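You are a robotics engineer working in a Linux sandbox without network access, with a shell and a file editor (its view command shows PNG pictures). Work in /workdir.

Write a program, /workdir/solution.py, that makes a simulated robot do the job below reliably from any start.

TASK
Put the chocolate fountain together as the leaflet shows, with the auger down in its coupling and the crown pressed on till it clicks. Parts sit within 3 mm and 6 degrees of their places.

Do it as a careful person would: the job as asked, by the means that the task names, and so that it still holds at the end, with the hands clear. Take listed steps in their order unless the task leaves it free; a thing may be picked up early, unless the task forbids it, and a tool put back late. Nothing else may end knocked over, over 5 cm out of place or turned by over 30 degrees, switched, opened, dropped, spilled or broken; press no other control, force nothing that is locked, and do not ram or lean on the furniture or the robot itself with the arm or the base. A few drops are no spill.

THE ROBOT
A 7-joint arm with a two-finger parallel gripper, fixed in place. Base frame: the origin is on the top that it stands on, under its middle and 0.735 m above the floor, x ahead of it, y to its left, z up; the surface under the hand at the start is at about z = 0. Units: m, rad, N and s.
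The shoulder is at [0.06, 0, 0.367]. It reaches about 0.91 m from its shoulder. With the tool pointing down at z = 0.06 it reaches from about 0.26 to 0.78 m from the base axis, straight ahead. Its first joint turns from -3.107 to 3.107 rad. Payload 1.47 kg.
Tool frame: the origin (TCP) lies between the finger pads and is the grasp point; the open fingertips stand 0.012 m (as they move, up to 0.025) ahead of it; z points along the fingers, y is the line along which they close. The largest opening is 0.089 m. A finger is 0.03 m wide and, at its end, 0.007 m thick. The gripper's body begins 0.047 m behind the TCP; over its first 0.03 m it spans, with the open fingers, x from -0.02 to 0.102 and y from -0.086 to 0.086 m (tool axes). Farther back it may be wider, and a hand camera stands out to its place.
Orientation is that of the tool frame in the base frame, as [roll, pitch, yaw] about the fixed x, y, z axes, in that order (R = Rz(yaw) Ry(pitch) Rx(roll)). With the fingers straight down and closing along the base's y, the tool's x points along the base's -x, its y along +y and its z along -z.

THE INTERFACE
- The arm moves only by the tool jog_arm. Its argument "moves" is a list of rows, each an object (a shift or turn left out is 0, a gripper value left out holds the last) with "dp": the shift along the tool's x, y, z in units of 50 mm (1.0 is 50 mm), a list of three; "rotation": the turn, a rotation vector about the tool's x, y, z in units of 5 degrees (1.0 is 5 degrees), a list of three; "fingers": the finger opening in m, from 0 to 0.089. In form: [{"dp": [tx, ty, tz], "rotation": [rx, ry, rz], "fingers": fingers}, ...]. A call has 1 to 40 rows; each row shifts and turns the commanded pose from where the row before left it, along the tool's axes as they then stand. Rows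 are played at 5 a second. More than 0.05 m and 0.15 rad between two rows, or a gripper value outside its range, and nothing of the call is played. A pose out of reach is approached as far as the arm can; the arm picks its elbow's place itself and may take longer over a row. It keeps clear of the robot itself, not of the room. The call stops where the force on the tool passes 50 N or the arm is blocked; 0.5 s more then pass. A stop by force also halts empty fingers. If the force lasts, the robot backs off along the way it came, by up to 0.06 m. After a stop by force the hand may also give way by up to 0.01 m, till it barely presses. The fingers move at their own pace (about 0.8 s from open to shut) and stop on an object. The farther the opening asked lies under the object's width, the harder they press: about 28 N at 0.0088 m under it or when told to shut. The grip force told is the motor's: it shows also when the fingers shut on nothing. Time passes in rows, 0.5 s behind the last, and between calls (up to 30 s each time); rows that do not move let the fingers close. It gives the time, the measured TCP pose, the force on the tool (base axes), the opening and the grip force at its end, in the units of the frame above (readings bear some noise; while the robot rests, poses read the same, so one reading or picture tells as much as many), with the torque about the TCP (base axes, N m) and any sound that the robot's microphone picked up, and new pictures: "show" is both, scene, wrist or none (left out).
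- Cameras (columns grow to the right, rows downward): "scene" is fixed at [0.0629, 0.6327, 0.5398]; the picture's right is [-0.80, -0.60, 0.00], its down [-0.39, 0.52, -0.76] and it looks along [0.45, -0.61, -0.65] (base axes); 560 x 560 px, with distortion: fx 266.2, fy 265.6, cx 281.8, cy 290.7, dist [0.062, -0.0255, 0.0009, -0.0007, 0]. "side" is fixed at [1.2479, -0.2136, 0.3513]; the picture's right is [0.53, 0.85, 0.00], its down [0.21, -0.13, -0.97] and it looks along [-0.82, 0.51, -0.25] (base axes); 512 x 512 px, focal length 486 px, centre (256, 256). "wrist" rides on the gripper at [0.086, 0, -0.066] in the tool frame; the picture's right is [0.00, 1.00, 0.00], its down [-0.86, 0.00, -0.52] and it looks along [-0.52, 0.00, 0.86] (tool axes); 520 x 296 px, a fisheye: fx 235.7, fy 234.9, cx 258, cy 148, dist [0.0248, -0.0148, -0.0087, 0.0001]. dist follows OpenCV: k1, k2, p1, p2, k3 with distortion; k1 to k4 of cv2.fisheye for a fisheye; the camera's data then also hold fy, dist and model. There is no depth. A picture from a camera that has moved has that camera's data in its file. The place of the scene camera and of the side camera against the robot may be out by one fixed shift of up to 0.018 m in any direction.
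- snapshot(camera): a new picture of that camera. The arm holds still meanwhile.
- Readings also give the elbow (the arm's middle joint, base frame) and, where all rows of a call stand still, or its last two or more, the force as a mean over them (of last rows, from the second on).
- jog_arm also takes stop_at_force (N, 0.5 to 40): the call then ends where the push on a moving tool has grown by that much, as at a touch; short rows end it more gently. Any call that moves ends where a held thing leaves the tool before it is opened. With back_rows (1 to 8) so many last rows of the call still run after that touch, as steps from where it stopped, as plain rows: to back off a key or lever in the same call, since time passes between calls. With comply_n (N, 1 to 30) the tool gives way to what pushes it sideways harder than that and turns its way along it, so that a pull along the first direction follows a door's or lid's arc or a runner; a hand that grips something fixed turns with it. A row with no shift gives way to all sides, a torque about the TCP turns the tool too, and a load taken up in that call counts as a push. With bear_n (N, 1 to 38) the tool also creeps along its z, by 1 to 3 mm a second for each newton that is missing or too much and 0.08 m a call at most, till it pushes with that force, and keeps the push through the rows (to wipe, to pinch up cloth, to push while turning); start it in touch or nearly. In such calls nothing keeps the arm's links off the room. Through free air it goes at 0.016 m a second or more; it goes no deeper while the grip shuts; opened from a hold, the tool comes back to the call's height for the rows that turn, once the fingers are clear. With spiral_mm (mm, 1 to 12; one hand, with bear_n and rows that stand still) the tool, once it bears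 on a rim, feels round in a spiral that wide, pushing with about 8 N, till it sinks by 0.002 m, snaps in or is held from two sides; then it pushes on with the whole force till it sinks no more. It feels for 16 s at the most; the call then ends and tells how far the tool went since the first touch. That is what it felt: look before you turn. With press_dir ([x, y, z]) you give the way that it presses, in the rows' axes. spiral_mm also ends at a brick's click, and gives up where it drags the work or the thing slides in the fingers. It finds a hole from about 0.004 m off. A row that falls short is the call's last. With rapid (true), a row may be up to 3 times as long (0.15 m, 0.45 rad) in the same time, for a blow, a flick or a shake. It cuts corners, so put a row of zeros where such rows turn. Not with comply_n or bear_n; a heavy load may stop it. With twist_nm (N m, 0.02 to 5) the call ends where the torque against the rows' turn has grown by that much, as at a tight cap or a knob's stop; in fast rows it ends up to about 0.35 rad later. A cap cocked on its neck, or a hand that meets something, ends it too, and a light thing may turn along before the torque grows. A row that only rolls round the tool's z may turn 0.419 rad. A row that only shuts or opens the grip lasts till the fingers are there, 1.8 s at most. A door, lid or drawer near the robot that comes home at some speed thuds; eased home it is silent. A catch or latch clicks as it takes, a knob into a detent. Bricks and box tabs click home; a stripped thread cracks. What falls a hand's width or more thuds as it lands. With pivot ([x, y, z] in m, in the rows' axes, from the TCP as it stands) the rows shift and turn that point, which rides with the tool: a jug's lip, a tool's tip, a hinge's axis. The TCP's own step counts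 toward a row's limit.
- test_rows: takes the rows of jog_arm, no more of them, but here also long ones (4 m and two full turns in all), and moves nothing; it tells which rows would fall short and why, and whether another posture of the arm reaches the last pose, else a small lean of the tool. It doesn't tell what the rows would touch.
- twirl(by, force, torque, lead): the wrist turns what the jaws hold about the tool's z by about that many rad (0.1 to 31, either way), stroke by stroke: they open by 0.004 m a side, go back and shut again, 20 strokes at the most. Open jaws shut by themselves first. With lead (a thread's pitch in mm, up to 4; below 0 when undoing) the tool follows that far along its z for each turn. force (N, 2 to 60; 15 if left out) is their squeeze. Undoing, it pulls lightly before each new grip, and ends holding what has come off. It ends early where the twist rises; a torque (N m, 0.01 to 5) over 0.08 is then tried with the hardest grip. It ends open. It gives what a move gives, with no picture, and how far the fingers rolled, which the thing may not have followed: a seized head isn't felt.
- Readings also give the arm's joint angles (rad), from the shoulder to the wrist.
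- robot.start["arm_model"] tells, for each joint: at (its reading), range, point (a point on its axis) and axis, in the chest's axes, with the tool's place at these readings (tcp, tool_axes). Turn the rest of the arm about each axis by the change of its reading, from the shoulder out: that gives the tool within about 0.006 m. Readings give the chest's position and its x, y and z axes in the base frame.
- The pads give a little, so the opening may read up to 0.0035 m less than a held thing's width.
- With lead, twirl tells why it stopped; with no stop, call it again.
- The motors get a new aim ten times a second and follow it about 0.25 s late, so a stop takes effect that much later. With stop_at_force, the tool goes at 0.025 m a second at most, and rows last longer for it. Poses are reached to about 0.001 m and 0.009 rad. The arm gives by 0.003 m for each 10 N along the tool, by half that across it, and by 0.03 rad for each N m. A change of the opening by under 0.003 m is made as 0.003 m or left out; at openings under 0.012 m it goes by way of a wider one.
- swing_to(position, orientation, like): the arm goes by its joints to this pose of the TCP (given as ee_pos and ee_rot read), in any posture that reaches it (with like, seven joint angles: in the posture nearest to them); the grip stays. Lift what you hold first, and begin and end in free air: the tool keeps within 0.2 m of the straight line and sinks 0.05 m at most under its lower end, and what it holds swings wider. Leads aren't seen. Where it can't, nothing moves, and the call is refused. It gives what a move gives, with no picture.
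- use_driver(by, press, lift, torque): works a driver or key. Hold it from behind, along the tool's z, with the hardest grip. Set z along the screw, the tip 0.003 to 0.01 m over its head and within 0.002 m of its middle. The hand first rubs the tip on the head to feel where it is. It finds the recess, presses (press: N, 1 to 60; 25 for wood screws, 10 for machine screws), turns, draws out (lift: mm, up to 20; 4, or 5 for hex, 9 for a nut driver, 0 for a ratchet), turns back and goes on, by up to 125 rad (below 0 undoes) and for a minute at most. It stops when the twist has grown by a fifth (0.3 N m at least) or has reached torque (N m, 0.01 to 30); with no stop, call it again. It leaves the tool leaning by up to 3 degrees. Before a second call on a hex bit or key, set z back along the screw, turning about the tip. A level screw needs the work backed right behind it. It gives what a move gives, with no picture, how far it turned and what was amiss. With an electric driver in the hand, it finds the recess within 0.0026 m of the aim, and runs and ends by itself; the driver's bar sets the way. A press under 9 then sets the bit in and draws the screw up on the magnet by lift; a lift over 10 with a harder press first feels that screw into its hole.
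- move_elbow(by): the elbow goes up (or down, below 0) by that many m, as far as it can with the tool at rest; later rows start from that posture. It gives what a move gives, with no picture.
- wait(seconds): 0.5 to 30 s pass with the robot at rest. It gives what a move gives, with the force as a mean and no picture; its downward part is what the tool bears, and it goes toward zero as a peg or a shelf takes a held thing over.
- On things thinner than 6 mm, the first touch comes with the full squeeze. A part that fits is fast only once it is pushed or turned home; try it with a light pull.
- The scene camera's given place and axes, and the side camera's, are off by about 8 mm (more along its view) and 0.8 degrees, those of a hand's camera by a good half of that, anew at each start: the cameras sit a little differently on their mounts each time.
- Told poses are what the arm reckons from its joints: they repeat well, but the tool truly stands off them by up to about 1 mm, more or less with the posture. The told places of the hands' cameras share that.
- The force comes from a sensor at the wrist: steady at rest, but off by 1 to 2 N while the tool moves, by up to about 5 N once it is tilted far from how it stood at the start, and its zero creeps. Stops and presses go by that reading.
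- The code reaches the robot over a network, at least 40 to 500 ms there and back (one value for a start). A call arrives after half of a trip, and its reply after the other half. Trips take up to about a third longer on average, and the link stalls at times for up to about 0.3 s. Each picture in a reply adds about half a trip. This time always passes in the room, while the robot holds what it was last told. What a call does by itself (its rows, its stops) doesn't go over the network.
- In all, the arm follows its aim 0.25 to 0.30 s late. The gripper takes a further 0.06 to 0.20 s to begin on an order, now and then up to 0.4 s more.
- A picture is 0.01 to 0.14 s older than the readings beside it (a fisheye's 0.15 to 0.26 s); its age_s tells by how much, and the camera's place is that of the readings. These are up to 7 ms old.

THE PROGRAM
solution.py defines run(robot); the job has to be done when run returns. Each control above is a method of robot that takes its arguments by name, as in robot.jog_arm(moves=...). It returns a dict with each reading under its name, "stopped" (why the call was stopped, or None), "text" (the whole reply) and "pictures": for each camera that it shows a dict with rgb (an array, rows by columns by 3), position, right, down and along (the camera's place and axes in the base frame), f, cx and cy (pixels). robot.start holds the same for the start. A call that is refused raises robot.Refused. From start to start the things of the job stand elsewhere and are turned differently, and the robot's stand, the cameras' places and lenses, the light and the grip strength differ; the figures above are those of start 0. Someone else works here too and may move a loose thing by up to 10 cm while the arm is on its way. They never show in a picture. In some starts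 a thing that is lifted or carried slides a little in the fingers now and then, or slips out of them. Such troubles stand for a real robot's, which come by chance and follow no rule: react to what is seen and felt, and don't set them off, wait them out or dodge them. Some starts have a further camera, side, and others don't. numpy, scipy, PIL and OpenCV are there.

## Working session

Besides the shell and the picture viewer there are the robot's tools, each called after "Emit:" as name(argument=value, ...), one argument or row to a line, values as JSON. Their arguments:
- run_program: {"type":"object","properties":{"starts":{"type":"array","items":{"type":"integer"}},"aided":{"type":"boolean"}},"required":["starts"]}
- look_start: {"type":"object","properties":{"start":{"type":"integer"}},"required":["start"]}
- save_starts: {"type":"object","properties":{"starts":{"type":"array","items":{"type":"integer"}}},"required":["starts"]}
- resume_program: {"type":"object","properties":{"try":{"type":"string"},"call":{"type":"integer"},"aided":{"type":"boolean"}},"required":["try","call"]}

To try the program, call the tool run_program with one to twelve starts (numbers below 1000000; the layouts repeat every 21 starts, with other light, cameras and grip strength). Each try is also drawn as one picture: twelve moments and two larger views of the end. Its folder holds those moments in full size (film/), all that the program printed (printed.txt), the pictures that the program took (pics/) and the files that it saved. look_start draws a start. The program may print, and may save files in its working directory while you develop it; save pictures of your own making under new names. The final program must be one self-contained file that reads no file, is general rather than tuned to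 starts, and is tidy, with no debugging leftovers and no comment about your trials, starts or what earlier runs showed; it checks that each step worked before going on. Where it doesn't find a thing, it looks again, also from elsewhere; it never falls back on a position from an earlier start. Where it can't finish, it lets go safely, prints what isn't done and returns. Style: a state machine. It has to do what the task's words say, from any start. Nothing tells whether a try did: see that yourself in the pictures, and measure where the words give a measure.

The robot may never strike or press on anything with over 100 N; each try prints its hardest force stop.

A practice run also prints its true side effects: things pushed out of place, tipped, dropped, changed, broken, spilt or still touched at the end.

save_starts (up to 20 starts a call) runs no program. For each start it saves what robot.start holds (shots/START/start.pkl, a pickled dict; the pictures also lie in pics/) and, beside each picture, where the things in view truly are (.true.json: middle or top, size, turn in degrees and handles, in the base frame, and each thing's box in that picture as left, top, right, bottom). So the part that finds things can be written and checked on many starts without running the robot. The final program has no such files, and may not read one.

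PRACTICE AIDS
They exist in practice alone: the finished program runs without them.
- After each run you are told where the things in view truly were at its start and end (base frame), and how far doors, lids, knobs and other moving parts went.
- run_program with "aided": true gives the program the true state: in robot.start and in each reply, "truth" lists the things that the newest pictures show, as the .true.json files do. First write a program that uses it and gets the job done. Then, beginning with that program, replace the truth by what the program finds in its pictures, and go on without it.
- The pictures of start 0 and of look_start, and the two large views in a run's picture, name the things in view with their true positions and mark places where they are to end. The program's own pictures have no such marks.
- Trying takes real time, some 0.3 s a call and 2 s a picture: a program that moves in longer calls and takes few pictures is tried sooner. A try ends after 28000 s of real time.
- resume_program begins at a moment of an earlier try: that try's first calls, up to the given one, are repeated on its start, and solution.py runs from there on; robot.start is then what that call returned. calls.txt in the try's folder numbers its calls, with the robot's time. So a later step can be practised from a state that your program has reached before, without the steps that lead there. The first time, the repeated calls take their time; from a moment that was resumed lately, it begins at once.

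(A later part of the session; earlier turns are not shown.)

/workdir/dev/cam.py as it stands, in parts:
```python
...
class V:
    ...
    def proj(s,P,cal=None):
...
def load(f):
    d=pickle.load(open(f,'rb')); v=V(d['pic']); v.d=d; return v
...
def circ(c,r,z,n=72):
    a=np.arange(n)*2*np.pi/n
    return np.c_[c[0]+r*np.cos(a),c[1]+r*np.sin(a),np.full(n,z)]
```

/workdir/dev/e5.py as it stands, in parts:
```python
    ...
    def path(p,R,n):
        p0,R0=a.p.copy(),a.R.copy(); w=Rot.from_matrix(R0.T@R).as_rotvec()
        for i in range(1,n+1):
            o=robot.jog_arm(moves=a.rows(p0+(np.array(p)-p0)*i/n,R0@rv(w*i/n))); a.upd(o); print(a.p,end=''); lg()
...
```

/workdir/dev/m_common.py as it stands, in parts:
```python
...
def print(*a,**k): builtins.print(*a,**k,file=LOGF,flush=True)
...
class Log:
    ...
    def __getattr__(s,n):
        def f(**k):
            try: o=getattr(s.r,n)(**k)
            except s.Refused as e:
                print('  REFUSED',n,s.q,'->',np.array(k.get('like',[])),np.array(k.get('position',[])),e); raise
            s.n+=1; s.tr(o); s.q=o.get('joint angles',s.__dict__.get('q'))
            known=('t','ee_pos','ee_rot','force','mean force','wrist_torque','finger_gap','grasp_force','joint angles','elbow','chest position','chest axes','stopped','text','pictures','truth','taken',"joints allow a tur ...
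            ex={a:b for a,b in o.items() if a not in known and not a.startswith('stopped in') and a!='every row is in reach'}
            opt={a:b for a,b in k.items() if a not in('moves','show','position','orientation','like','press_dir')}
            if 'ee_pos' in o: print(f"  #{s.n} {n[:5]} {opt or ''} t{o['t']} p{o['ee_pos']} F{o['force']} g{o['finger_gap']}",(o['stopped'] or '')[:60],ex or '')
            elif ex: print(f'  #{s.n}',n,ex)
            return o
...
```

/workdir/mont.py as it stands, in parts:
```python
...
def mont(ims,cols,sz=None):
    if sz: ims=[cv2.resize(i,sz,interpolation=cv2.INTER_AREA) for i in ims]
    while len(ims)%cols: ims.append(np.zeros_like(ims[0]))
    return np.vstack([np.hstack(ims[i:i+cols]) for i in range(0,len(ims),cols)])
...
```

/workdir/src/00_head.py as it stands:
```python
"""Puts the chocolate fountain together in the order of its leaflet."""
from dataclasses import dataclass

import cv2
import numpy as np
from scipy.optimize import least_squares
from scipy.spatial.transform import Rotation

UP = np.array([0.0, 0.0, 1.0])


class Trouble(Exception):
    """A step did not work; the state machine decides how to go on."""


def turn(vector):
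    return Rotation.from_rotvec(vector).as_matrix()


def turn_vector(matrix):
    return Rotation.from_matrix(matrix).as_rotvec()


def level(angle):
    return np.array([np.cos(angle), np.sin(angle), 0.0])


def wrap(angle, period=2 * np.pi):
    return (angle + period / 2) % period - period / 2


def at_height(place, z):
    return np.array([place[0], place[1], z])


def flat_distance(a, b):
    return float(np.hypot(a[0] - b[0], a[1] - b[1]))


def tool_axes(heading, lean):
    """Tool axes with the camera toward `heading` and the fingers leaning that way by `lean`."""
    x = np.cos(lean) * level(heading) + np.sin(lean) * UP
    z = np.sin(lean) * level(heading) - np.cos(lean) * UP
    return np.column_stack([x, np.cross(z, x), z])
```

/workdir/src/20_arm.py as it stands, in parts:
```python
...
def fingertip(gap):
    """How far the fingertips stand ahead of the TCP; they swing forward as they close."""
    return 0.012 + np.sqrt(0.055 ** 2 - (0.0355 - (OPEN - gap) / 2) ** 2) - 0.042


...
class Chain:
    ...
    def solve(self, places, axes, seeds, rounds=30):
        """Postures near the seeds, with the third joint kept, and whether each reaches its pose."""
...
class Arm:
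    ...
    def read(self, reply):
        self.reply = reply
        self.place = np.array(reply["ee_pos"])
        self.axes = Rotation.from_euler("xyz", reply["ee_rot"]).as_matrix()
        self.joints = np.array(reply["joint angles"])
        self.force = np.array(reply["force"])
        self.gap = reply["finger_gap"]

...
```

View /workdir/m1.png

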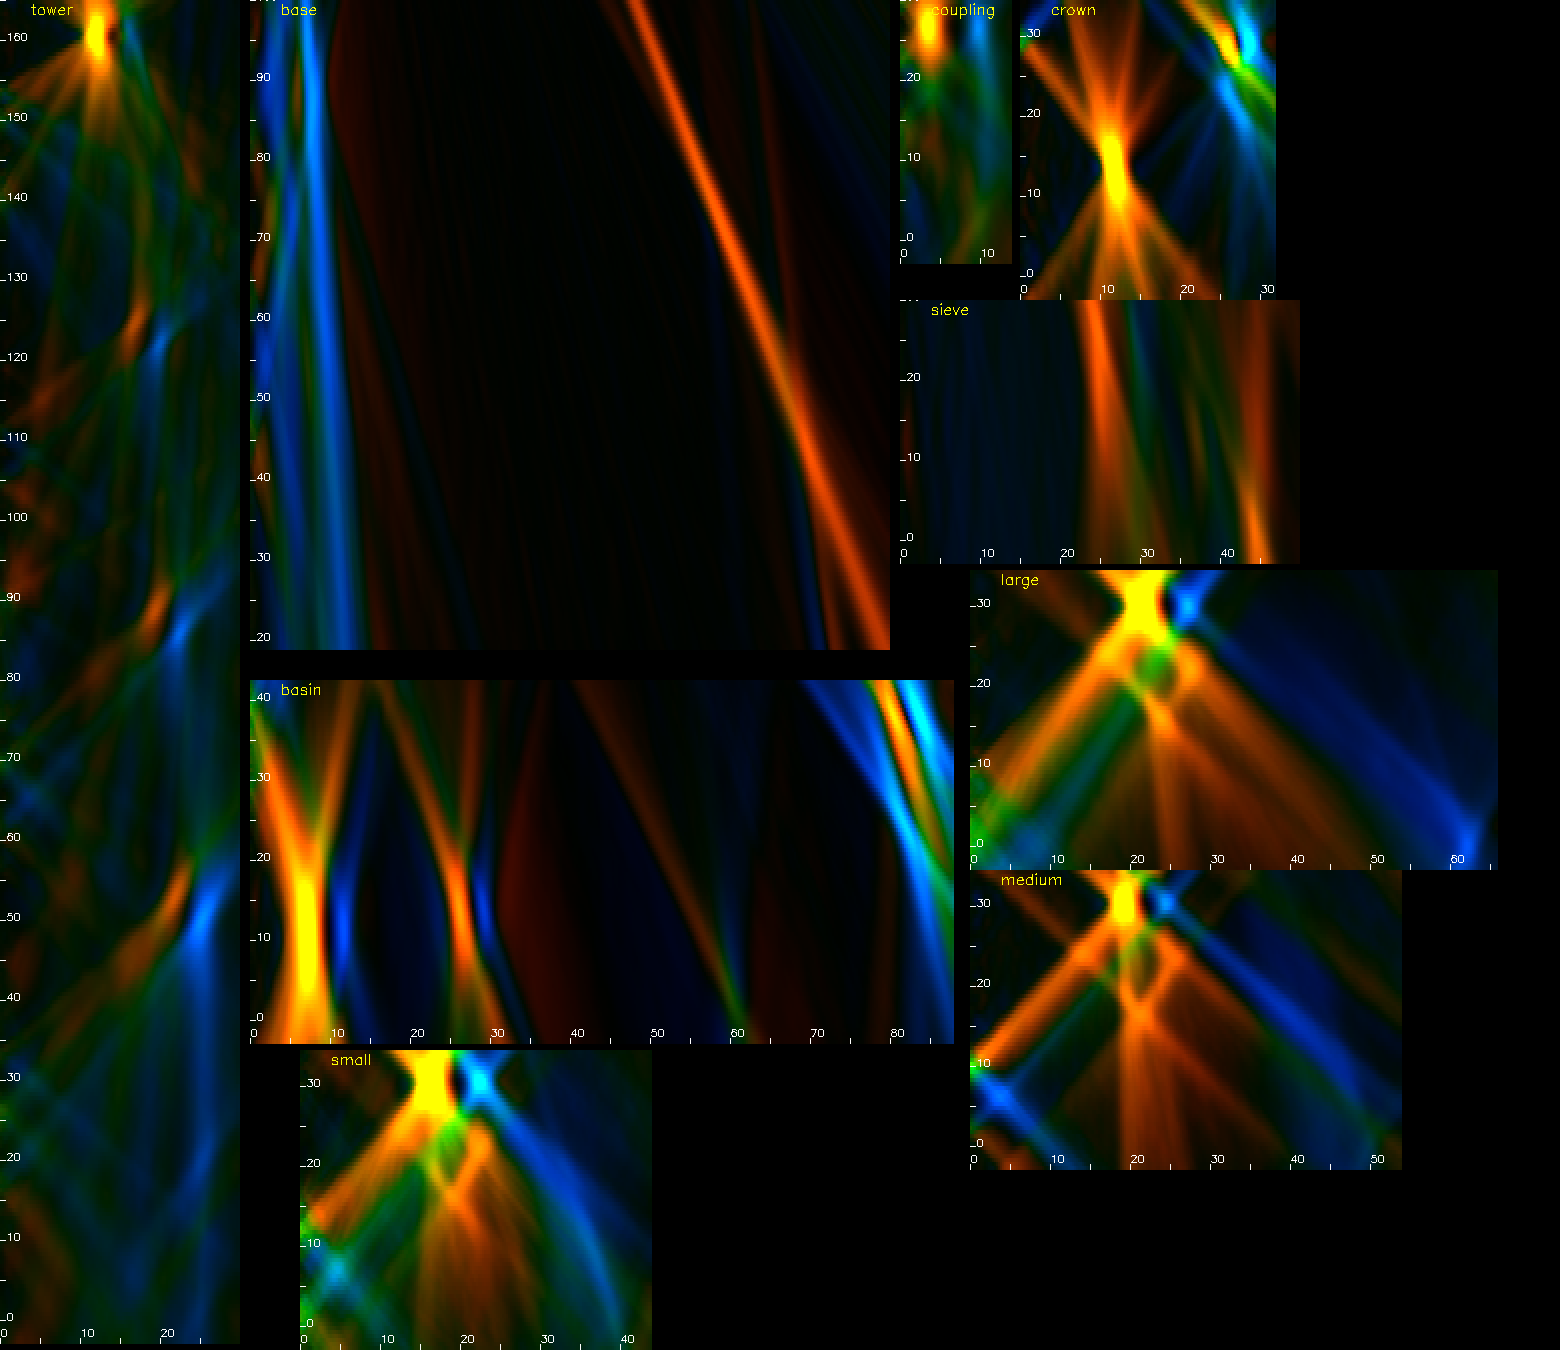

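```bash
cd /workdir; cat > dev/geo4.py <<'E'
import sys; sys.path.insert(0,'dev')
from cam import *
import glob
cal=pickle.load(open('dev/cal011.pkl','rb'))
S={'base':('base',0.035,0.075),'wood':('base',0.11,0),'teal':('large',0.07,0),'red':('coupling',0.006,0.026),'cream':('auger',0.002,0.133),'cream2':('auger',0.002,0.08),'sieve':('sieve',0.036,0.01),'hole':('large',0.012,0.03),'steel':('large',0.045,0.012),'basin':('basin',0.045,0.003),'crown':('crown',0.02,0.02)}
for k,(n,r,z) in S.items():
    row=[]
    for s in (1,2,3,5,6,7):
        vals=[]
        for f in sorted(glob.glob(f'runs/011_start{s}/*survey[12].pkl')):
            v=load(f); v.cal=cal[s][0]; t=v.d['truth'][n]; uv=v.proj(circ(t['centre'],r,z+t['foot_top_z'][0])).astype(np.float32)
            if uv[:,1].max()>185 or uv.min()<10 or uv[:,0].max()>500: continue
            g=cv2.GaussianBlur(v.rgb.astype(np.float32),(0,0),0.7); I=cv2.remap(g,uv[None,:,0],uv[None,:,1],cv2.INTER_LINEAR)[0]+5
            vals.append(np.c_[np.log(I[:,0]/I[:,1]),np.log(I[:,2]/I[:,1]),I[:,1]])
        if vals: m=np.median(np.vstack(vals),0); row.append('%5.2f %5.2f %3.0f'%tuple(m))
    print('%-7s'%k,' | '.join(row))
E
python3 dev/geo4.py; python3 - <<'E'
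import pickle,numpy as np,cv2
# wood colour in the start pictures of all saved starts
o=[]
for s in range(40):
    im=pickle.load(open(f'/workdir/shots/{s}/start.pkl','rb'))['pictures']['wrist']['rgb'].astype(np.float32)
    I=cv2.GaussianBlur(im,(0,0),1.5)[10:180,60:460].reshape(-1,3)+5; a=np.log(I[:,0]/I[:,1]); b=np.log(I[:,2]/I[:,1])
    w=(a>0.2)&(a<0.6)&(b<-0.35)&(I[:,1]>35); t=(a<-0.3)&(I[:,1]>25)
    o.append('%d:(%.2f %.2f %.0f|%.2f %.2f %.0f)'%(s,*[np.median(x[m]) if m.sum()>200 else 0 for m in (w,t) for x in (a,b,I[:,1])]))
print(' '.join(o))
E
```

```text
base     0.65 -0.36  36 |  0.75 -0.46  34 |  0.72 -0.41  29 |  0.64 -0.34  34 |  0.70 -0.42  37 |  0.64 -0.35  44
wood     0.40 -0.64  90
teal    -0.48 -0.17  61 | -0.42 -0.20  63 | -0.47 -0.18  55 | -0.43 -0.14  65 | -0.43 -0.18  70 | -0.47 -0.13  78
red      1.29 -0.16  39 |  1.29 -0.20  28 |  1.13 -0.18  28 |  1.07 -0.15  37
cream    0.08 -0.22 175 |  0.13 -0.23 167 |  0.09 -0.23 164 |  0.09 -0.22 162 |  0.07 -0.21 186 |  0.08 -0.19 214
cream2   0.06 -0.20 161 |  0.12 -0.23 163 |  0.06 -0.20 148 |  0.08 -0.25 131 |  0.09 -0.26 151 |  0.06 -0.18 221
sieve    0.05 -0.16  31 |  0.02 -0.13  32 |  0.07 -0.11  20 |  0.06 -0.16  30 |  0.04 -0.10  50
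hole    -0.16 -0.11   9 | -0.09 -0.14   8 | -0.17 -0.12   8 | -0.16 -0.07   9 | -0.21 -0.14   9 | -0.25 -0.15  12
steel    0.07 -0.16 113 |  0.14 -0.20 115 |  0.08 -0.16 106 |  0.07 -0.14 132 |  0.06 -0.15 147 |  0.06 -0.13 161
basin    0.09 -0.19  88 |  0.17 -0.25  82 |  0.14 -0.25  70 |  0.10 -0.19  84 |  0.17 -0.30  71 |  0.10 -0.18 101
crown    0.05 -0.11 112 |  0.12 -0.14  99 |  0.05 -0.10  98 |  0.07 -0.14  85 |  0.13 -0.22  78 |  0.07 -0.11 138
0:(0.33 -0.55 110|-0.61 -0.10 52) 1:(0.37 -0.66 74|-0.61 -0.12 46) 2:(0.37 -0.61 126|-0.42 -0.18 73) 3:(0.40 -0.67 59|-0.53 -0.17 45) 4:(0.32 -0.58 143|-0.57 -0.13 69) 5:(0.34 -0.60 85|-0.56 -0.13 45) 6:(0.32 -0.59 111|-0.57 -0.13 64) 7:(0.33 -0.50 131|-0.54 -0.12 63) 8:(0.31 -0.58 97|-0.66 -0.12 50) 9:(0.36 -0.56 89|-0.47 -0.14 53) 10:(0.37 -0.61 98|-0.51 -0.15 59) 11:(0.32 -0.57 96|-0.49 -0.17 43) 12:(0.39 -0.55 98|-0.45 -0.11 72) 13:(0.34 -0.61 110|-0.51 -0.18 76) 14:(0.43 -0.72 85|-0.47 -0.25 51) 15:(0.36 -0.61 77|-0.52 -0.15 50) 16:(0.31 -0.50 114|-0.62 -0.06 53) 17:(0.33 -0.58 103|-0.48 -0.15 50) 18:(0.34 -0.54 95|-0.50 -0.10 57) 19:(0.37 -0.63 99|-0.57 -0.18 45) 20:(0.34 -0.54 109|-0.60 -0.13 52) 21:(0.39 -0.69 68|-0.52 -0.14 48) 22:(0.37 -0.71 72|-0.55 -0.17 49) 23:(0.32 -0.49 126|-0.60 -0.07 60) 24:(0.45 -0.73 56|-0.49 -0.18 42) 25:(0.34 -0.59 83|-0.49 -0.10 51) 26:(0.36 -0.60 107|-0.52 -0.16 61) 27:(0.38 -0.61 71|-0.52 -0.15 43) 28:(0.35 -0.62 65|-0.61 -0.08 52) 29:(0.27 -0.54 127|-0.53 -0.10 68) 30:(0.32 -0.58 92|-0.48 -0.18 54) 31:(0.31 -0.55 129|-0.52 -0.14 67) 32:(0.30 -0.52 110|-0.62 -0.08 53) 33:(0.32 -0.56 121|-0.54 -0.10 69) 34:(0.36 -0.54 127|-0.49 -0.08 68) 35:(0.41 -0.59 109|-0.48 -0.12 71) 36:(0.40 -0.62 105|-0.46 -0.16 66) 37:(0.29 -0.54 140|-0.63 -0.08 64) 38:(0.25 -0.51 165|-0.43 -0.14 77) 39:(0.31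 -0.56 108|-0.60 -0.09 66)
```

```bash
cd /workdir; cat > src/10_parts.py <<'E'


# ---------------------------------------------------------------- the fountain's parts

STEP, RIDGE = 0, 1


@dataclass
class Shape:
    """A round body, in radii and heights over its foot.

    outlines: lines along its surface; rings: circles that show in a picture, as a step in colour
    or as a bright ridge; paint: (colour, weight, radius, height) of circles of a known colour.
    """
    outlines: list
    rings: list
    paint: tuple = ()

    def __post_init__(self):
        self.radius, self.height = np.vstack(self.outlines).max(0)
        self.skins = [np.vstack([np.linspace(a, b, 2 + int(abs(b[1] - a[1]) / 0.004)) for a, b in zip(line, line[1:])])
                      for line in self.outlines]
        marks = np.array([(r * np.cos(a), r * np.sin(a), z, -np.sin(a), np.cos(a), 0, kind) for r, z, kind in self.rings
                          for a in np.linspace(0, 2 * np.pi, 36 + int(500 * r), endpoint=False)])
        self.points, self.tangents, self.kinds = marks[:, :3], marks[:, 3:6], marks[:, 6]


def stacked(layers):
    """One shape out of several on one axis, each given with the height of its foot."""
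    return Shape([[(r, z + foot) for r, z in line] for shape, foot in layers for line in shape.outlines],
                 [(r, z + foot, kind) for shape, foot in layers for r, z, kind in shape.rings])


def dome(bore, radius, height, colour):
    """A tier or the sieve: a collar on a skirt."""
    collar, neck = bore + 0.005, height - 0.01
    outline = [(bore, neck), (bore, height), (collar, height), (collar, neck),
               (0.4 * collar + 0.6 * radius, 0.6 * neck), (radius, 0)]
    return Shape([outline], [(bore, height, STEP), (collar, height, STEP), (radius, 0, STEP)],
                 ((colour, 1, (collar + radius) / 2, 0.6 * neck), ("black", 1, 0.6 * bore, height)))


@dataclass
class Part:
    """A part, how it is held and where it goes.

    width, depth: the grip's width and how far under the top the pads reach; leans: the tool's leans
    in degrees, best first; entry, seat: the foot's height where it can first touch and where it ends.
    """
    name: str
    shape: Shape
    width: float
    depth: float
    leans: tuple
    entry: float
    seat: float
    square: bool = False


BASE = Shape([[(0, 0.099), (0.004, 0.099), (0.004, 0.086), (0.007, 0.086), (0.007, 0.075), (0.0575, 0.075),
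               (0.075, 0.006), (0.075, 0)]],
             [(0.007, 0.086, STEP), (0.0575, 0.075, STEP), (0.075, 0.003, STEP)],
             (("maroon", 1, 0.02, 0.075), ("maroon", 1, 0.05, 0.075)))
BASIN = Part("basin", Shape(
    [[(0.0073, 0), (0.0073, 0.011), (0.0115, 0.011), (0.0115, 0.003), (0.0255, 0.003), (0.0255, 0.0135),
      (0.0295, 0.0135), (0.0295, 0.003), (0.06, 0.003), (0.081, 0.027), (0.081, 0.038), (0.083, 0.038),
      (0.083, 0.026), (0.061, 0)]],
    [(0.0073, 0.011, STEP), (0.0275, 0.0135, RIDGE), (0.082, 0.038, RIDGE)],
    (("steel", 1, 0.045, 0.003), ("steel", 1, 0.07, 0.015))),
    0.059, 0.033, (30, 15, 0, 40), 0.1, 0.075)
COUPLING = Part("drive coupling", Shape(
    [[(0, 0.026), (0.009, 0.026), (0.009, 0)]], [(0.009, 0.026, STEP), (0.009, 0, STEP)],
    (("red", 2, 0.0065, 0.026), ("red", 1, 0.005, 0.008))),
    0.018, 0.017, (30, 15, 0, 40), 0.099, 0.087, square=True)
AUGER = Part("auger", Shape(
    [[(0, 0.133), (0.0065, 0.133), (0.0065, 0.117), (0.011, 0.117), (0.011, 0.014), (0.004, 0.012), (0.004, 0)]],
    [(0.0065, 0.133, STEP)],
    tuple(("cream", 0.7, 0.003, z) for z in (0.025, 0.05, 0.075, 0.1, 0.133)) + (("cream", -1.5, 0.02, 0.08),)),
    0.013, 0.015, (30, 15, 0, 40), 0.113, 0.101, square=True)
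TOWER = Part("tower", Shape(
    [[(0.012, 0.12), (0.012, 0.16), (0.016, 0.16), (0.016, 0.125), (0.0187, 0.122), (0.0187, 0.089), (0.0213, 0.086),
      (0.0213, 0.053), (0.024, 0.05), (0.024, 0)]],
    [(0.012, 0.16, STEP), (0.016, 0.16, STEP)],
    (("black", 1, 0.007, 0.16), ("steel", 1, 0.014, 0.16), ("steel", 0.5, 0.017, 0.122))),
    0.033, 0.03, (30, 15, 0, 40), 0.235, 0.079)
SIEVE = Part("lump sieve", dome(0.0247, 0.045, 0.025, "black"), 0.059, 0.009, (63, 66), 0.23, 0.079)
LARGE = Part("large tier", dome(0.022, 0.062, 0.03, "steel"), 0.053, 0.009, (45, 62), 0.23, 0.112)
MEDIUM = Part("medium tier", dome(0.0193, 0.05, 0.03, "steel"), 0.048, 0.009, (40, 30, 15), 0.23, 0.148)
SMALL = Part("small tier", dome(0.0167, 0.039, 0.03, "steel"), 0.0435, 0.009, (35, 20, 0), 0.23, 0.184)
CROWN = Part("crown", Shape(
    [[(0.012, 0.012), (0.012, 0.0135), (0.0262, 0.021), (0.0262, 0.029), (0.028, 0.029), (0.028, 0.019),
      (0.0205, 0.012), (0.0205, 0)]],
    [(0.012, 0.0135, STEP), (0.0271, 0.029, RIDGE)],
    (("black", 1, 0.007, 0.0135), ("steel", 1, 0.019, 0.018))),
    0.056, 0.011, (30, 15, 0, 40, -15, -25), 0.241, 0.23)
LEAFLET_ORDER = [BASIN, COUPLING, AUGER, TOWER, SIEVE, LARGE, MEDIUM, SMALL, CROWN]
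TRAY_FLOOR = 0.004


@dataclass
class Body:
    """A shape at a place. A fit to a picture also tells how well it matched, from 0 to 1."""
    shape: Shape
    foot: np.ndarray
    up: np.ndarray = field(default_factory=UP.copy)
    match: float = 0.0

    @property
    def frame(self):
        return Rotation.align_vectors([self.up], [UP])[0].as_matrix()

    @property
    def top(self):
        return self.foot + self.shape.height * self.up

    def hides(self, eye, points):
        """Which of the points this body hides from an eye that is over them."""
        frame = self.frame
        eye, points = (eye - self.foot) @ frame, (points - self.foot) @ frame
        hidden = np.zeros(len(points), bool)
        for skin in self.shape.skins:
            rise = skin[:, 1] - points[:, 2:]
            share = rise / (eye[2] - points[:, 2:])
            ray = points[:, None, :2] + share[..., None] * (eye - points)[:, None, :2]
            outside = np.linalg.norm(ray, axis=2) > skin[:, 0]
            between = (rise > 0.001) & (share < 1)
            hidden |= ((outside[:, 1:] != outside[:, :-1]) & between[:, 1:] & between[:, :-1]).any(1)
        return hidden
E
cat > src/15_vision.py <<'E'


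# ---------------------------------------------------------------- seeing

# Middle and spread of each colour in log(red / green), log(blue / green) and log(green).
COLOURS = {"maroon": ((0.68, -0.38, 3.6), (0.17, 0.17, 0.8)), "red": ((1.2, -0.17, 3.5), (0.35, 0.3, 1.0)),
           "cream": ((0.09, -0.23, 5.1), (0.14, 0.16, 0.6)), "black": ((-0.05, -0.12, 2.8), (0.25, 0.25, 0.9)),
           "steel": ((0.1, -0.18, 4.6), (0.16, 0.2, 1.0)), "teal": ((-0.52, -0.14, 4.1), (0.22, 0.22, 1.0)),
           "white": ((0.02, -0.08, 5.2), (0.12, 0.16, 0.6))}
# How far a fit may shift a body along x, y and z (m) and tilt it two ways (rad).
STANDING = (0.005, 0.005, 1e-6, 1e-6, 1e-6)


class View:
    """A picture of the wrist camera and the place from which it was taken."""

    def __init__(self, picture, place, axes, gap, mount):
        self.image = cv2.GaussianBlur(picture["rgb"].astype(np.float32), (0, 0), 0.7)
        self.told_eye = np.array(picture["position"])
        self.told_frame = Rotation.from_matrix(np.column_stack([picture[k] for k in ("right", "down", "along")]))
        self.focal, self.middle = np.array([picture["f"], picture["fy"]]), np.array([picture["cx"], picture["cy"]])
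        self.lens = np.r_[picture["dist"][::-1], 1.0]
        self.place, self.axes, self.gap = place, axes, gap
        self.remount(mount)

    def remount(self, mount):
        """Corrects the told place by how the camera truly sits: a shift and a turn in its own axes."""
        self.eye = self.told_eye + self.told_frame.apply(mount[:3])
        self.frame = self.told_frame.as_matrix() @ turn(mount[3:])

    def project(self, points):
        ray = (points - self.eye) @ self.frame
        off_axis = np.hypot(ray[..., 0], ray[..., 1]) + 1e-12
        angle = np.minimum(np.arctan2(off_axis, ray[..., 2]), 1.25)
        return ray[..., :2] * (angle * np.polyval(self.lens, angle ** 2) / off_axis)[..., None] * self.focal + self.middle

    def sample(self, pixels):
        return cv2.remap(self.image, pixels.astype(np.float32), None, cv2.INTER_CUBIC, borderMode=cv2.BORDER_REPLICATE)

    def pixel_size(self, point):
        return np.linalg.norm(point - self.eye) / self.focal[0]

    def shows(self, points, others=()):
        """Which points lie in the picture and behind neither the fingers nor the other bodies."""
        off = np.abs(self.project(points) - self.middle)
        seen = (np.hypot(off[..., 0], off[..., 1]) < 240) & (off[..., 1] < self.middle[1] - 5)
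        eye, points_in_tool = (self.eye - self.place) @ self.axes, (points - self.place) @ self.axes
        for x in (-0.017, 0.0, 0.017):
            share = (eye[0] - x) / np.maximum(eye[0] - points_in_tool[..., 0], 1e-6)
            crossing = eye + share[..., None] * (points_in_tool - eye)
            back, out = fingertip(self.gap) + 0.002 - crossing[..., 2], np.abs(crossing[..., 1]) - self.gap / 2
            thickness = 0.012 + 0.3 * back + 0.05 * (back > 0.04)
            seen &= ~((share < 1) & (back > 0) & (out > -0.0015) & (out < thickness))
        for body in others:
            seen &= ~body.hides(self.eye, points.reshape(-1, 3)).reshape(seen.shape)
        return seen

    def flatten(self, middle, count, pitch):
        """A level square around a point, as seen from above: its colours, and where it shows."""
        steps = np.arange(-count, count + 1) * pitch
        points = middle + np.stack([*np.meshgrid(steps, steps), np.zeros((len(steps),) * 2)], -1)
        return self.sample(self.project(points)), self.shows(points)


def likeness(colours, name):
    red, green, blue = np.moveaxis(np.log(np.maximum(colours, 0) + 5), -1, 0)
    middle, spread = COLOURS[name]
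    return np.exp(-0.5 * (((np.stack([red - green, blue - green, green], -1) - middle) / spread) ** 2).sum(-1))


def grain(across, along, colours):
    """The way of an edge as a doubled angle, of size 1 at a clear edge, from two slopes of the colours."""
    slope = across + 1j * along
    return (slope ** 2).sum(-1) / ((np.abs(slope) ** 2).sum(-1) + (2.0 + 0.03 * colours.mean(-1)) ** 2)


def grain_of(colours):
    return grain(*np.gradient(colours, axis=(1, 0)), colours)


def candidates(view, shape, middle, reach, most=4):
    """The places near `middle` at which an upright shape agrees best with the picture."""
    pitch = max(view.pixel_size(middle + shape.height * UP), reach / 200)
    count = int(reach / pitch) + 1
    terms = [(None, 2 / len(shape.rings), r, z) for r, z, _ in shape.rings] + list(shape.paint)
    score = np.zeros((2 * count + 1,) * 2)
    for colour, weight, radius, z in terms:
        margin = int(radius / pitch) + 2
        colours, seen = view.flatten(middle + z * UP, count + margin, pitch)
        sign = (likeness(colours, colour) if colour else grain_of(colours)) * seen
        for angle in np.arange(32) * np.pi / 16:
            column, row = margin + np.round(level(angle)[:2] * radius / pitch).astype(int)
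            patch = sign[row:row + len(score), column:column + len(score)]
            score += weight / 32 * (patch if colour else (patch * np.exp(-2j * angle)).real)
    rows, columns = np.nonzero(score == cv2.dilate(score, np.ones((9, 9))))
    best = np.argsort(-score[rows, columns])[:most]
    return [middle + pitch * np.array([columns[k] - count, rows[k] - count, 0]) for k in best]


def edge_offsets(view, pixels, normals, kinds, window):
    """How far along each normal the likeliest edge lies, in pixels, and how clear it is."""
    steps = np.arange(-window - 1.75, window + 1.76, 0.25)
    colours = view.sample(pixels[:, None] + steps[:, None] * normals[:, None])
    grey = colours.mean(2)
    strength = np.where(kinds[:, None] == RIDGE, (2 * grey[:, 6:-6] - grey[:, 12:] - grey[:, :-12]) / 2,
                        np.linalg.norm(colours[:, 8:-4] - colours[:, 4:-8], axis=2))
    inner, steps = strength[:, 1:-1], steps[7:-7]
    peaks = inner * ((inner >= strength[:, 2:]) & (inner > strength[:, :-2]))
    best = np.argmax(peaks * np.exp(-(steps / window) ** 2), axis=1)
    peak = np.maximum(peaks[np.arange(len(best)), best], 0)
    return steps[best], peak ** 2 / (peak ** 2 + (3.0 + 0.04 * grey.mean(1)) ** 2)


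def fit(view, guess, play=STANDING, others=(), window=3.0, start=(0, 0, 0)):
    """Shifts and tilts a body, within its play, till its rings lie on the picture's edges."""
    shape, frame, play = guess.shape, guess.frame, np.array(play)
    pivot = guess.top

    def moved(change, points):
        return pivot + change[:3] + (guess.foot + points @ frame.T - pivot) @ turn(frame[:, :2] @ change[3:]).T

    change, body = np.r_[start, 0.0, 0.0], guess
    for reach in (window, (window + 1.5) / 2, 1.5, 1.0, None):
        foot, above = moved(change, np.array([0 * UP, UP]))
        body = Body(shape, foot, above - foot)
        seen = view.shows(moved(change, shape.points), [body, *others])
        if seen.sum() < 14:
            return body
        points, kinds = shape.points[seen], shape.kinds[seen]
        pixels = view.project(moved(change, points))
        tangents = view.project(moved(change, points + 1e-4 * shape.tangents[seen])) - pixels
        tangents /= np.linalg.norm(tangents, axis=1, keepdims=True)
        normals = tangents[:, ::-1] * [1, -1]
        offsets, clear = edge_offsets(view, pixels, normals, kinds, reach or 1.5)
        if reach is None:
            body.match = float(np.mean(clear * np.exp(-(offsets / 0.8) ** 2)))
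            return body
        slopes = np.column_stack([((view.project(moved(change + 1e-5 * unit, points)) - pixels) * normals).sum(1) / 1e-5
                                  for unit in np.eye(5)]) * play
        step = np.zeros(5)
        for _ in range(4):
            weights = clear / (1 + ((offsets - slopes @ step) / (0.4 * reach)) ** 2)
            step = np.linalg.solve(slopes.T @ (weights[:, None] * slopes) + np.eye(5),
                                   slopes.T @ (weights * offsets) - change / play)
        change = change + step * play


def painted(view, body):
    """How well the colours on a body are those of its shape, from 0 to 1."""
    total = 0.0
    for colour, weight, radius, z in body.shape.paint:
        ring = np.array([radius * level(angle) + z * UP for angle in np.arange(24) * np.pi / 12])
        points = body.foot + ring @ body.frame.T
        seen = view.shows(points)
        total += weight * (likeness(view.sample(view.project(points)[None])[0], colour) * seen).sum() / max(seen.sum(), 12)
    return total / sum(max(weight, 0) for _, weight, _, _ in body.shape.paint) if body.shape.paint else 1.0


def square_turn(view, middle, radius):
    """The turn of a square around a point, from the ways of the edges within a radius."""
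    colours, _ = view.flatten(middle, 24, radius / 20)
    slope = np.gradient(colours, axis=1) + 1j * np.gradient(colours, axis=0)
    within = np.hypot(*np.mgrid[-24:25, -24:25]) < 20
    return np.angle((slope ** 4 / (np.abs(slope) ** 2 + 1e-6))[within].sum()) / 4


def calibrate(sightings, mount):
    """Finds how the camera sits, from (view, name, body) sightings of things from several places."""
    names = sorted({name for _, name, _ in sightings})
    places = [np.median([body.top[:2] for _, other, body in sightings if other == name], 0) for name in names]
    pixels = [view.project(body.top) for view, _, body in sightings]
    doubts = [np.hypot(0.3, 0.0004 / view.pixel_size(body.top)) for view, _, body in sightings]

    def errors(x):
        for view in {view for view, _, _ in sightings}:
            view.remount(x[:6])
        tops = dict(zip(names, x[6:].reshape(-1, 2)))
        return np.concatenate([(view.project(np.r_[tops[name], body.top[2]]) - pixel) / doubt
                               for (view, name, body), pixel, doubt in zip(sightings, pixels, doubts)]
                              + [x[:3] / 0.008, x[3:6] / 0.015])

    x = np.r_[mount, np.ravel(places)]
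    for scale in (10.0, 1.5):
        x = least_squares(errors, x, loss="cauchy", f_scale=scale, x_scale=0.001).x
    errors(x)
    return x[:6]
E
sed -i 's/^from dataclasses import dataclass$/from dataclasses import dataclass, field/' src/00_head.py
cat > dev/lib.py <<'E'
import glob,pickle,time,sys
for _f in sorted(glob.glob('/workdir/src/[012]*.py')): exec(compile(open(_f).read(),_f,'exec'))
sys.path.insert(0,'/workdir'); from mont import mont
np.set_printoptions(precision=2,suppress=True,linewidth=200)
P=dict(basin=BASIN,coupling=COUPLING,auger=AUGER,tower=TOWER,sieve=SIEVE,large=LARGE,medium=MEDIUM,small=SMALL,crown=CROWN)
SH={'base':BASE,**{k:p.shape for k,p in P.items()}}
def load(f,mount=np.zeros(6)):
    d=pickle.load(open(f,'rb')); v=View(d['pic'],d['p'],d['R'],d['gap'],mount); v.T=d['truth']; v.name=f; v.rgb=d['pic']['rgb']; return v
def tfoot(v,n): t=v.T[n]; return np.array([*t['centre'][:2],t['foot_top_z'][0]])
def draw(v,bodies,others=(),scale=3,crop=None,gain=1.0):
    im=cv2.resize(np.clip(v.rgb[:,:,::-1]*gain,0,255).astype(np.uint8),None,fx=scale,fy=scale,interpolation=cv2.INTER_CUBIC)
    for b in bodies:
        pts=b.foot+b.shape.points@b.frame.T; seen=v.shows(pts,[b,*others])
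        for p,s in zip(v.project(pts),seen): cv2.circle(im,tuple(np.round((p+.5)*scale-.5).astype(int).tolist()),1 if s else 0,(0,255,0) if s else (0,0,255),-1)
    if crop is not None:
        c=np.round(v.project(bodies[0].top)*scale).astype(int); im=cv2.copyMakeBorder(im,*[crop]*4,cv2.BORDER_CONSTANT); c=np.clip(c,0,[520*scale,296*scale]); im=im[c[1]:c[1]+2*crop,c[0]:c[0]+2*crop].copy()
    return im
E
cat > dev/tv1.py <<'E'
exec(open('dev/lib.py').read())
for s in (1,2,3,5,6,7):
    v=load(glob.glob(f'runs/011_start{s}/*survey1.pkl')[0]); b=tfoot(v,'base'); row=[]; t0=time.time()
    for n,sh in SH.items():
        tf=tfoot(v,n); res=[]
        for c in candidates(v,sh,at_height(b,tf[2]),0.5):
            f=fit(v,Body(sh,c)); res.append((flat_distance(f.foot,tf),f.match,painted(v,f)))
        good=[r for r in res if r[0]<0.015]; bad=[r for r in res if r[0]>=0.015]
        k=lambda r:r[1]*r[2]
        row.append('%s%d '%(n[:3],res.index(good[0]) if good else -1)+('%.2f/%.2f'%max(good,key=k)[1:] if good else 'MISS')+(' x%.2f/%.2f'%max(bad,key=k)[1:] if bad else ''))
    print(s,'%.1fs'%(time.time()-t0),'|'.join(row))
E
python3 dev/tv1.py
```

```text
1 2.8s bas0 0.57/0.94 x0.12/0.70|bas0 0.64/0.86 x0.28/0.68|cou0 0.75/0.78 x0.18/0.27|aug0 0.51/0.76 x0.77/0.50|tow3 0.78/0.77 x0.76/0.66|sie0 0.66/0.63 x0.52/0.37|lar0 0.51/0.77 x0.37/0.65|med0 0.55/0.73 x0.47/0.76|sma2 0.53/0.61 x0.52/0.72|cro-1 MISS x0.80/0.74
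2 2.9s bas0 0.57/0.77 x0.13/0.58|bas0 0.74/0.78 x0.21/0.86|cou0 0.72/0.77 x0.24/0.32|aug1 0.52/0.79 x0.63/0.63|tow2 0.81/0.69 x0.83/0.70|sie0 0.84/0.59 x0.60/0.21|lar0 0.70/0.73 x0.44/0.54|med0 0.71/0.65 x0.52/0.72|sma2 0.59/0.67 x0.55/0.69|cro0 0.87/0.61 x0.34/0.54
3 2.9s bas0 0.52/0.85 x0.20/0.62|bas0 0.46/0.76 x0.25/0.64|cou0 0.64/0.74 x0.25/0.29|aug0 0.67/0.80 x0.66/0.43|tow-1 MISS x0.65/0.66|sie0 0.59/0.64 x0.43/0.28|lar0 0.52/0.73 x0.34/0.58|med0 0.49/0.69 x0.41/0.71|sma2 0.48/0.64 x0.46/0.81|cro0 0.72/0.77 x0.27/0.67
5 2.8s bas0 0.51/0.87 x0.23/0.67|bas0 0.70/0.83 x0.25/0.58|cou-1 MISS x0.41/0.26|aug1 0.79/0.72 x0.60/0.58|tow0 0.74/0.82 x0.87/0.60|sie0 0.84/0.61 x0.47/0.41|lar0 0.72/0.70 x0.51/0.66|med0 0.73/0.69 x0.47/0.71|sma1 0.66/0.60 x0.53/0.73|cro0 0.79/0.64 x0.52/0.59
6 2.7s bas0 0.61/0.90 x0.14/0.65|bas0 0.33/0.73 x0.24/0.58|cou0 0.62/0.73 x0.39/0.27|aug1 0.66/0.60 x0.63/0.53|tow3 0.54/0.78 x0.61/0.77|sie0 0.60/0.60 x0.43/0.25|lar0 0.52/0.73 x0.39/0.49|med0 0.52/0.69 x0.41/0.77|sma1 0.51/0.73 x0.45/0.73|cro2 0.72/0.68 x0.30/0.74
7 2.8s bas0 0.62/0.90 x0.19/0.68|bas0 0.48/0.87 x0.21/0.90|cou0 0.67/0.87 x0.37/0.31|aug1 0.72/0.68 x0.52/0.62|tow2 0.60/0.80 x0.71/0.70|sie0 0.65/0.55 x0.17/0.83|lar0 0.64/0.72 x0.38/0.62|med0 0.57/0.72 x0.44/0.72|sma0 0.49/0.71 x0.47/0.73|cro0 0.77/0.72 x0.31/0.79
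```

```bash
cd /workdir; python3 - <<'E'
s=open('src/10_parts.py').read()
s=s.replace("""                 ((colour, 1, (collar + radius) / 2, 0.6 * neck), ("black", 1, 0.6 * bore, height)))""","""                 ((colour, 1, radius - 0.008, 0.4 * neck), (colour, -1, radius + 0.007, 0), ("black", 1, 0.6 * bore, height)))""")
s=s.replace("""(("black", 1, 0.007, 0.16), ("steel", 1, 0.014, 0.16), ("steel", 0.5, 0.017, 0.122))),""","""(("black", 1, 0.007, 0.16), ("steel", 1, 0.014, 0.16), ("steel", -1, 0.026, 0.16), ("steel", 1, 0.01, 0.122),
     ("steel", 1, 0.01, 0.086))),""")
s=s.replace("""(("black", 1, 0.007, 0.0135), ("steel", 1, 0.019, 0.018))),""","""(("black", 1, 0.007, 0.0135), ("steel", 1, 0.018, 0.018), ("steel", -1, 0.035, 0.025))),""")
s=s.replace("""(("steel", 1, 0.045, 0.003), ("steel", 1, 0.07, 0.015))),""","""(("steel", 1, 0.018, 0.003), ("steel", 1, 0.045, 0.003), ("steel", 1, 0.07, 0.015), ("steel", -1, 0.092, 0.035))),""")
s=s.replace("""(("red", 2, 0.0065, 0.026), ("red", 1, 0.005, 0.008))),""","""(("red", 1, 0.0065, 0.026), ("red", 1, 0.006, 0.013), ("red", -1, 0.02, 0.015))),""")
s=s.replace("""tuple(("cream", 0.7, 0.003, z) for z in (0.025, 0.05, 0.075, 0.1, 0.133)) + (("cream", -1.5, 0.02, 0.08),)),""","""tuple(("cream", 1, 0.003, z) for z in (0.025, 0.06, 0.1, 0.133)) + (("cream", -1, 0.02, 0.06), ("cream", -1, 0.016, 0.133))),""")
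s=s.replace("""(("maroon", 1, 0.02, 0.075), ("maroon", 1, 0.05, 0.075)))""","""(("maroon", 1, 0.02, 0.075), ("maroon", 1, 0.05, 0.075), ("maroon", -1, 0.1, 0.03)))""")
open('src/10_parts.py','w').write(s)
s=open('src/15_vision.py').read()
a=s.index('def painted'); b=s.index('def square_turn')
s=s[:a]+'''def painted(view, body):
    """How well the colours on and around a body are those of its shape, from 0 to 1."""
    agreement = 1.0
    for colour, sign, radius, z in body.shape.paint:
        ring = np.array([radius * level(angle) + z * UP for angle in np.arange(24) * np.pi / 12])
        points = body.foot + ring @ body.frame.T
        seen = view.shows(points)
        like = likeness(view.sample(view.project(points)[None])[0], colour)[seen]
        share = (like if sign > 0 else 1 - like).sum() / max(seen.sum(), 8)
        agreement *= min(1.0, share / (0.45 if sign > 0 else 0.65)) ** 2
    return agreement


'''+s[b:]
open('src/15_vision.py','w').write(s)
E
cat > dev/tv1.py <<'E'
exec(open('dev/lib.py').read())
import collections
for pat in ('survey0','survey1','survey2'):
  G=collections.defaultdict(list); B=collections.defaultdict(list)
  for s in (1,2,3,5,6,7):
   for f in glob.glob(f'runs/011_start{s}/*{pat}.pkl'):
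    v=load(f); b=tfoot(v,'base') if pat!='survey2' else v.eye
    for n,sh in SH.items():
        tf=tfoot(v,n); res=[]; reach=0.5 if pat!='survey2' else 0.3
        for c in candidates(v,sh,at_height(b,tf[2]),reach):
            f=fit(v,Body(sh,c)); res.append((flat_distance(f.foot,tf),f.match*painted(v,f)))
        good=[r[1] for r in res if r[0]<0.018]; bad=[r[1] for r in res if r[0]>=0.018]
        if v.shows(tf[None]+UP*sh.height).all() and np.abs(tf-b)[:2].max()<reach-0.02 and (pat!='survey2' or flat_distance(tf,b)<0.2): G[n].append(max(good+[0]))
        B[n].append(max(bad+[0]))
  print(pat)
  for n in SH: print(' %-8s'%n,np.sort(G[n]),'bad',np.sort(B[n])[::-1][:4])
E
python3 dev/tv1.py
```

```text
survey0
 base     [0.   0.51 0.52 0.6  0.72 0.73] bad [0.34 0.25 0.23 0.2 ]
 basin    [0.41 0.54 0.62] bad [0.33 0.22 0.2  0.18]
 coupling [0.4  0.61 0.71 0.72 0.73] bad [0.26 0.   0.   0.  ]
 auger    [0.58 0.65 0.7  0.72 0.74] bad [0.45 0.4  0.37 0.25]
 tower    [0.   0.1  0.24 0.29 0.48 0.71] bad [0.47 0.46 0.44 0.42]
 sieve    [0.   0.32 0.43 0.53 0.57 0.61] bad [0.48 0.2  0.18 0.05]
 large    [0.   0.47 0.55 0.58 0.6  0.67] bad [0.55 0.11 0.08 0.05]
 medium   [0.   0.39 0.6  0.61 0.64] bad [0.38 0.28 0.14 0.13]
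 small    [0.41 0.45 0.47 0.51 0.55 0.63] bad [0.38 0.37 0.24 0.23]
 crown    [0.   0.28 0.72 0.74 0.78] bad [0.38 0.36 0.34 0.32]
survey1
 base     [0.51 0.52 0.57 0.57 0.61 0.62] bad [0.22 0.2  0.17 0.12]
 basin    [0.33 0.46 0.48 0.64 0.7  0.74] bad [0.21 0.2  0.16 0.16]
 coupling [0.62 0.64 0.67 0.71 0.75] bad [0. 0. 0. 0.]
 auger    [0.44 0.5  0.51 0.66 0.69 0.79] bad [0.77 0.63 0.6  0.57]
 tower    [0.46 0.54 0.6  0.69 0.73 0.74] bad [0.81 0.77 0.7  0.65]
 sieve    [0.59 0.6  0.65 0.66 0.84 0.84] bad [0.09 0.04 0.04 0.03]
 large    [0.51 0.51 0.52 0.64 0.69 0.72] bad [0.19 0.15 0.09 0.09]
 medium   [0.49 0.52 0.55 0.57 0.69 0.73] bad [0.21 0.16 0.12 0.12]
 small    [0.47 0.48 0.49 0.51 0.59 0.6 ] bad [0.54 0.49 0.45 0.39]
 crown    [0.57 0.72 0.72 0.77 0.79 0.8 ] bad [0.32 0.31 0.3  0.29]
survey2
 base     [] bad [0.47 0.34 0.33 0.33]
 basin    [0.57 0.58 0.62 0.67 0.81 0.88] bad [0.3  0.24 0.23 0.2 ]
 coupling [0.66 0.66 0.66 0.7  0.77 0.79] bad [0.01 0.   0.   0.  ]
 auger    [0.01 0.08 0.1  0.26 0.67 0.74] bad [0.48 0.44 0.42 0.41]
 tower    [0.   0.26 0.3  0.31 0.36 0.39] bad [0.48 0.45 0.44 0.44]
 sieve    [0.39 0.49 0.54 0.54 0.6  0.62] bad [0.24 0.21 0.18 0.16]
 large    [0.55 0.57 0.57 0.57 0.7  0.72] bad [0.44 0.26 0.25 0.23]
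 medium   [0.49 0.54 0.55 0.61 0.65 0.67] bad [0.42 0.37 0.29 0.27]
 small    [0.58 0.59 0.59 0.61 0.63 0.64] bad [0.34 0.28 0.27 0.26]
 crown    [0.67 0.69 0.74 0.8  0.87 0.9 ] bad [0.36 0.31 0.3  0.28]
```

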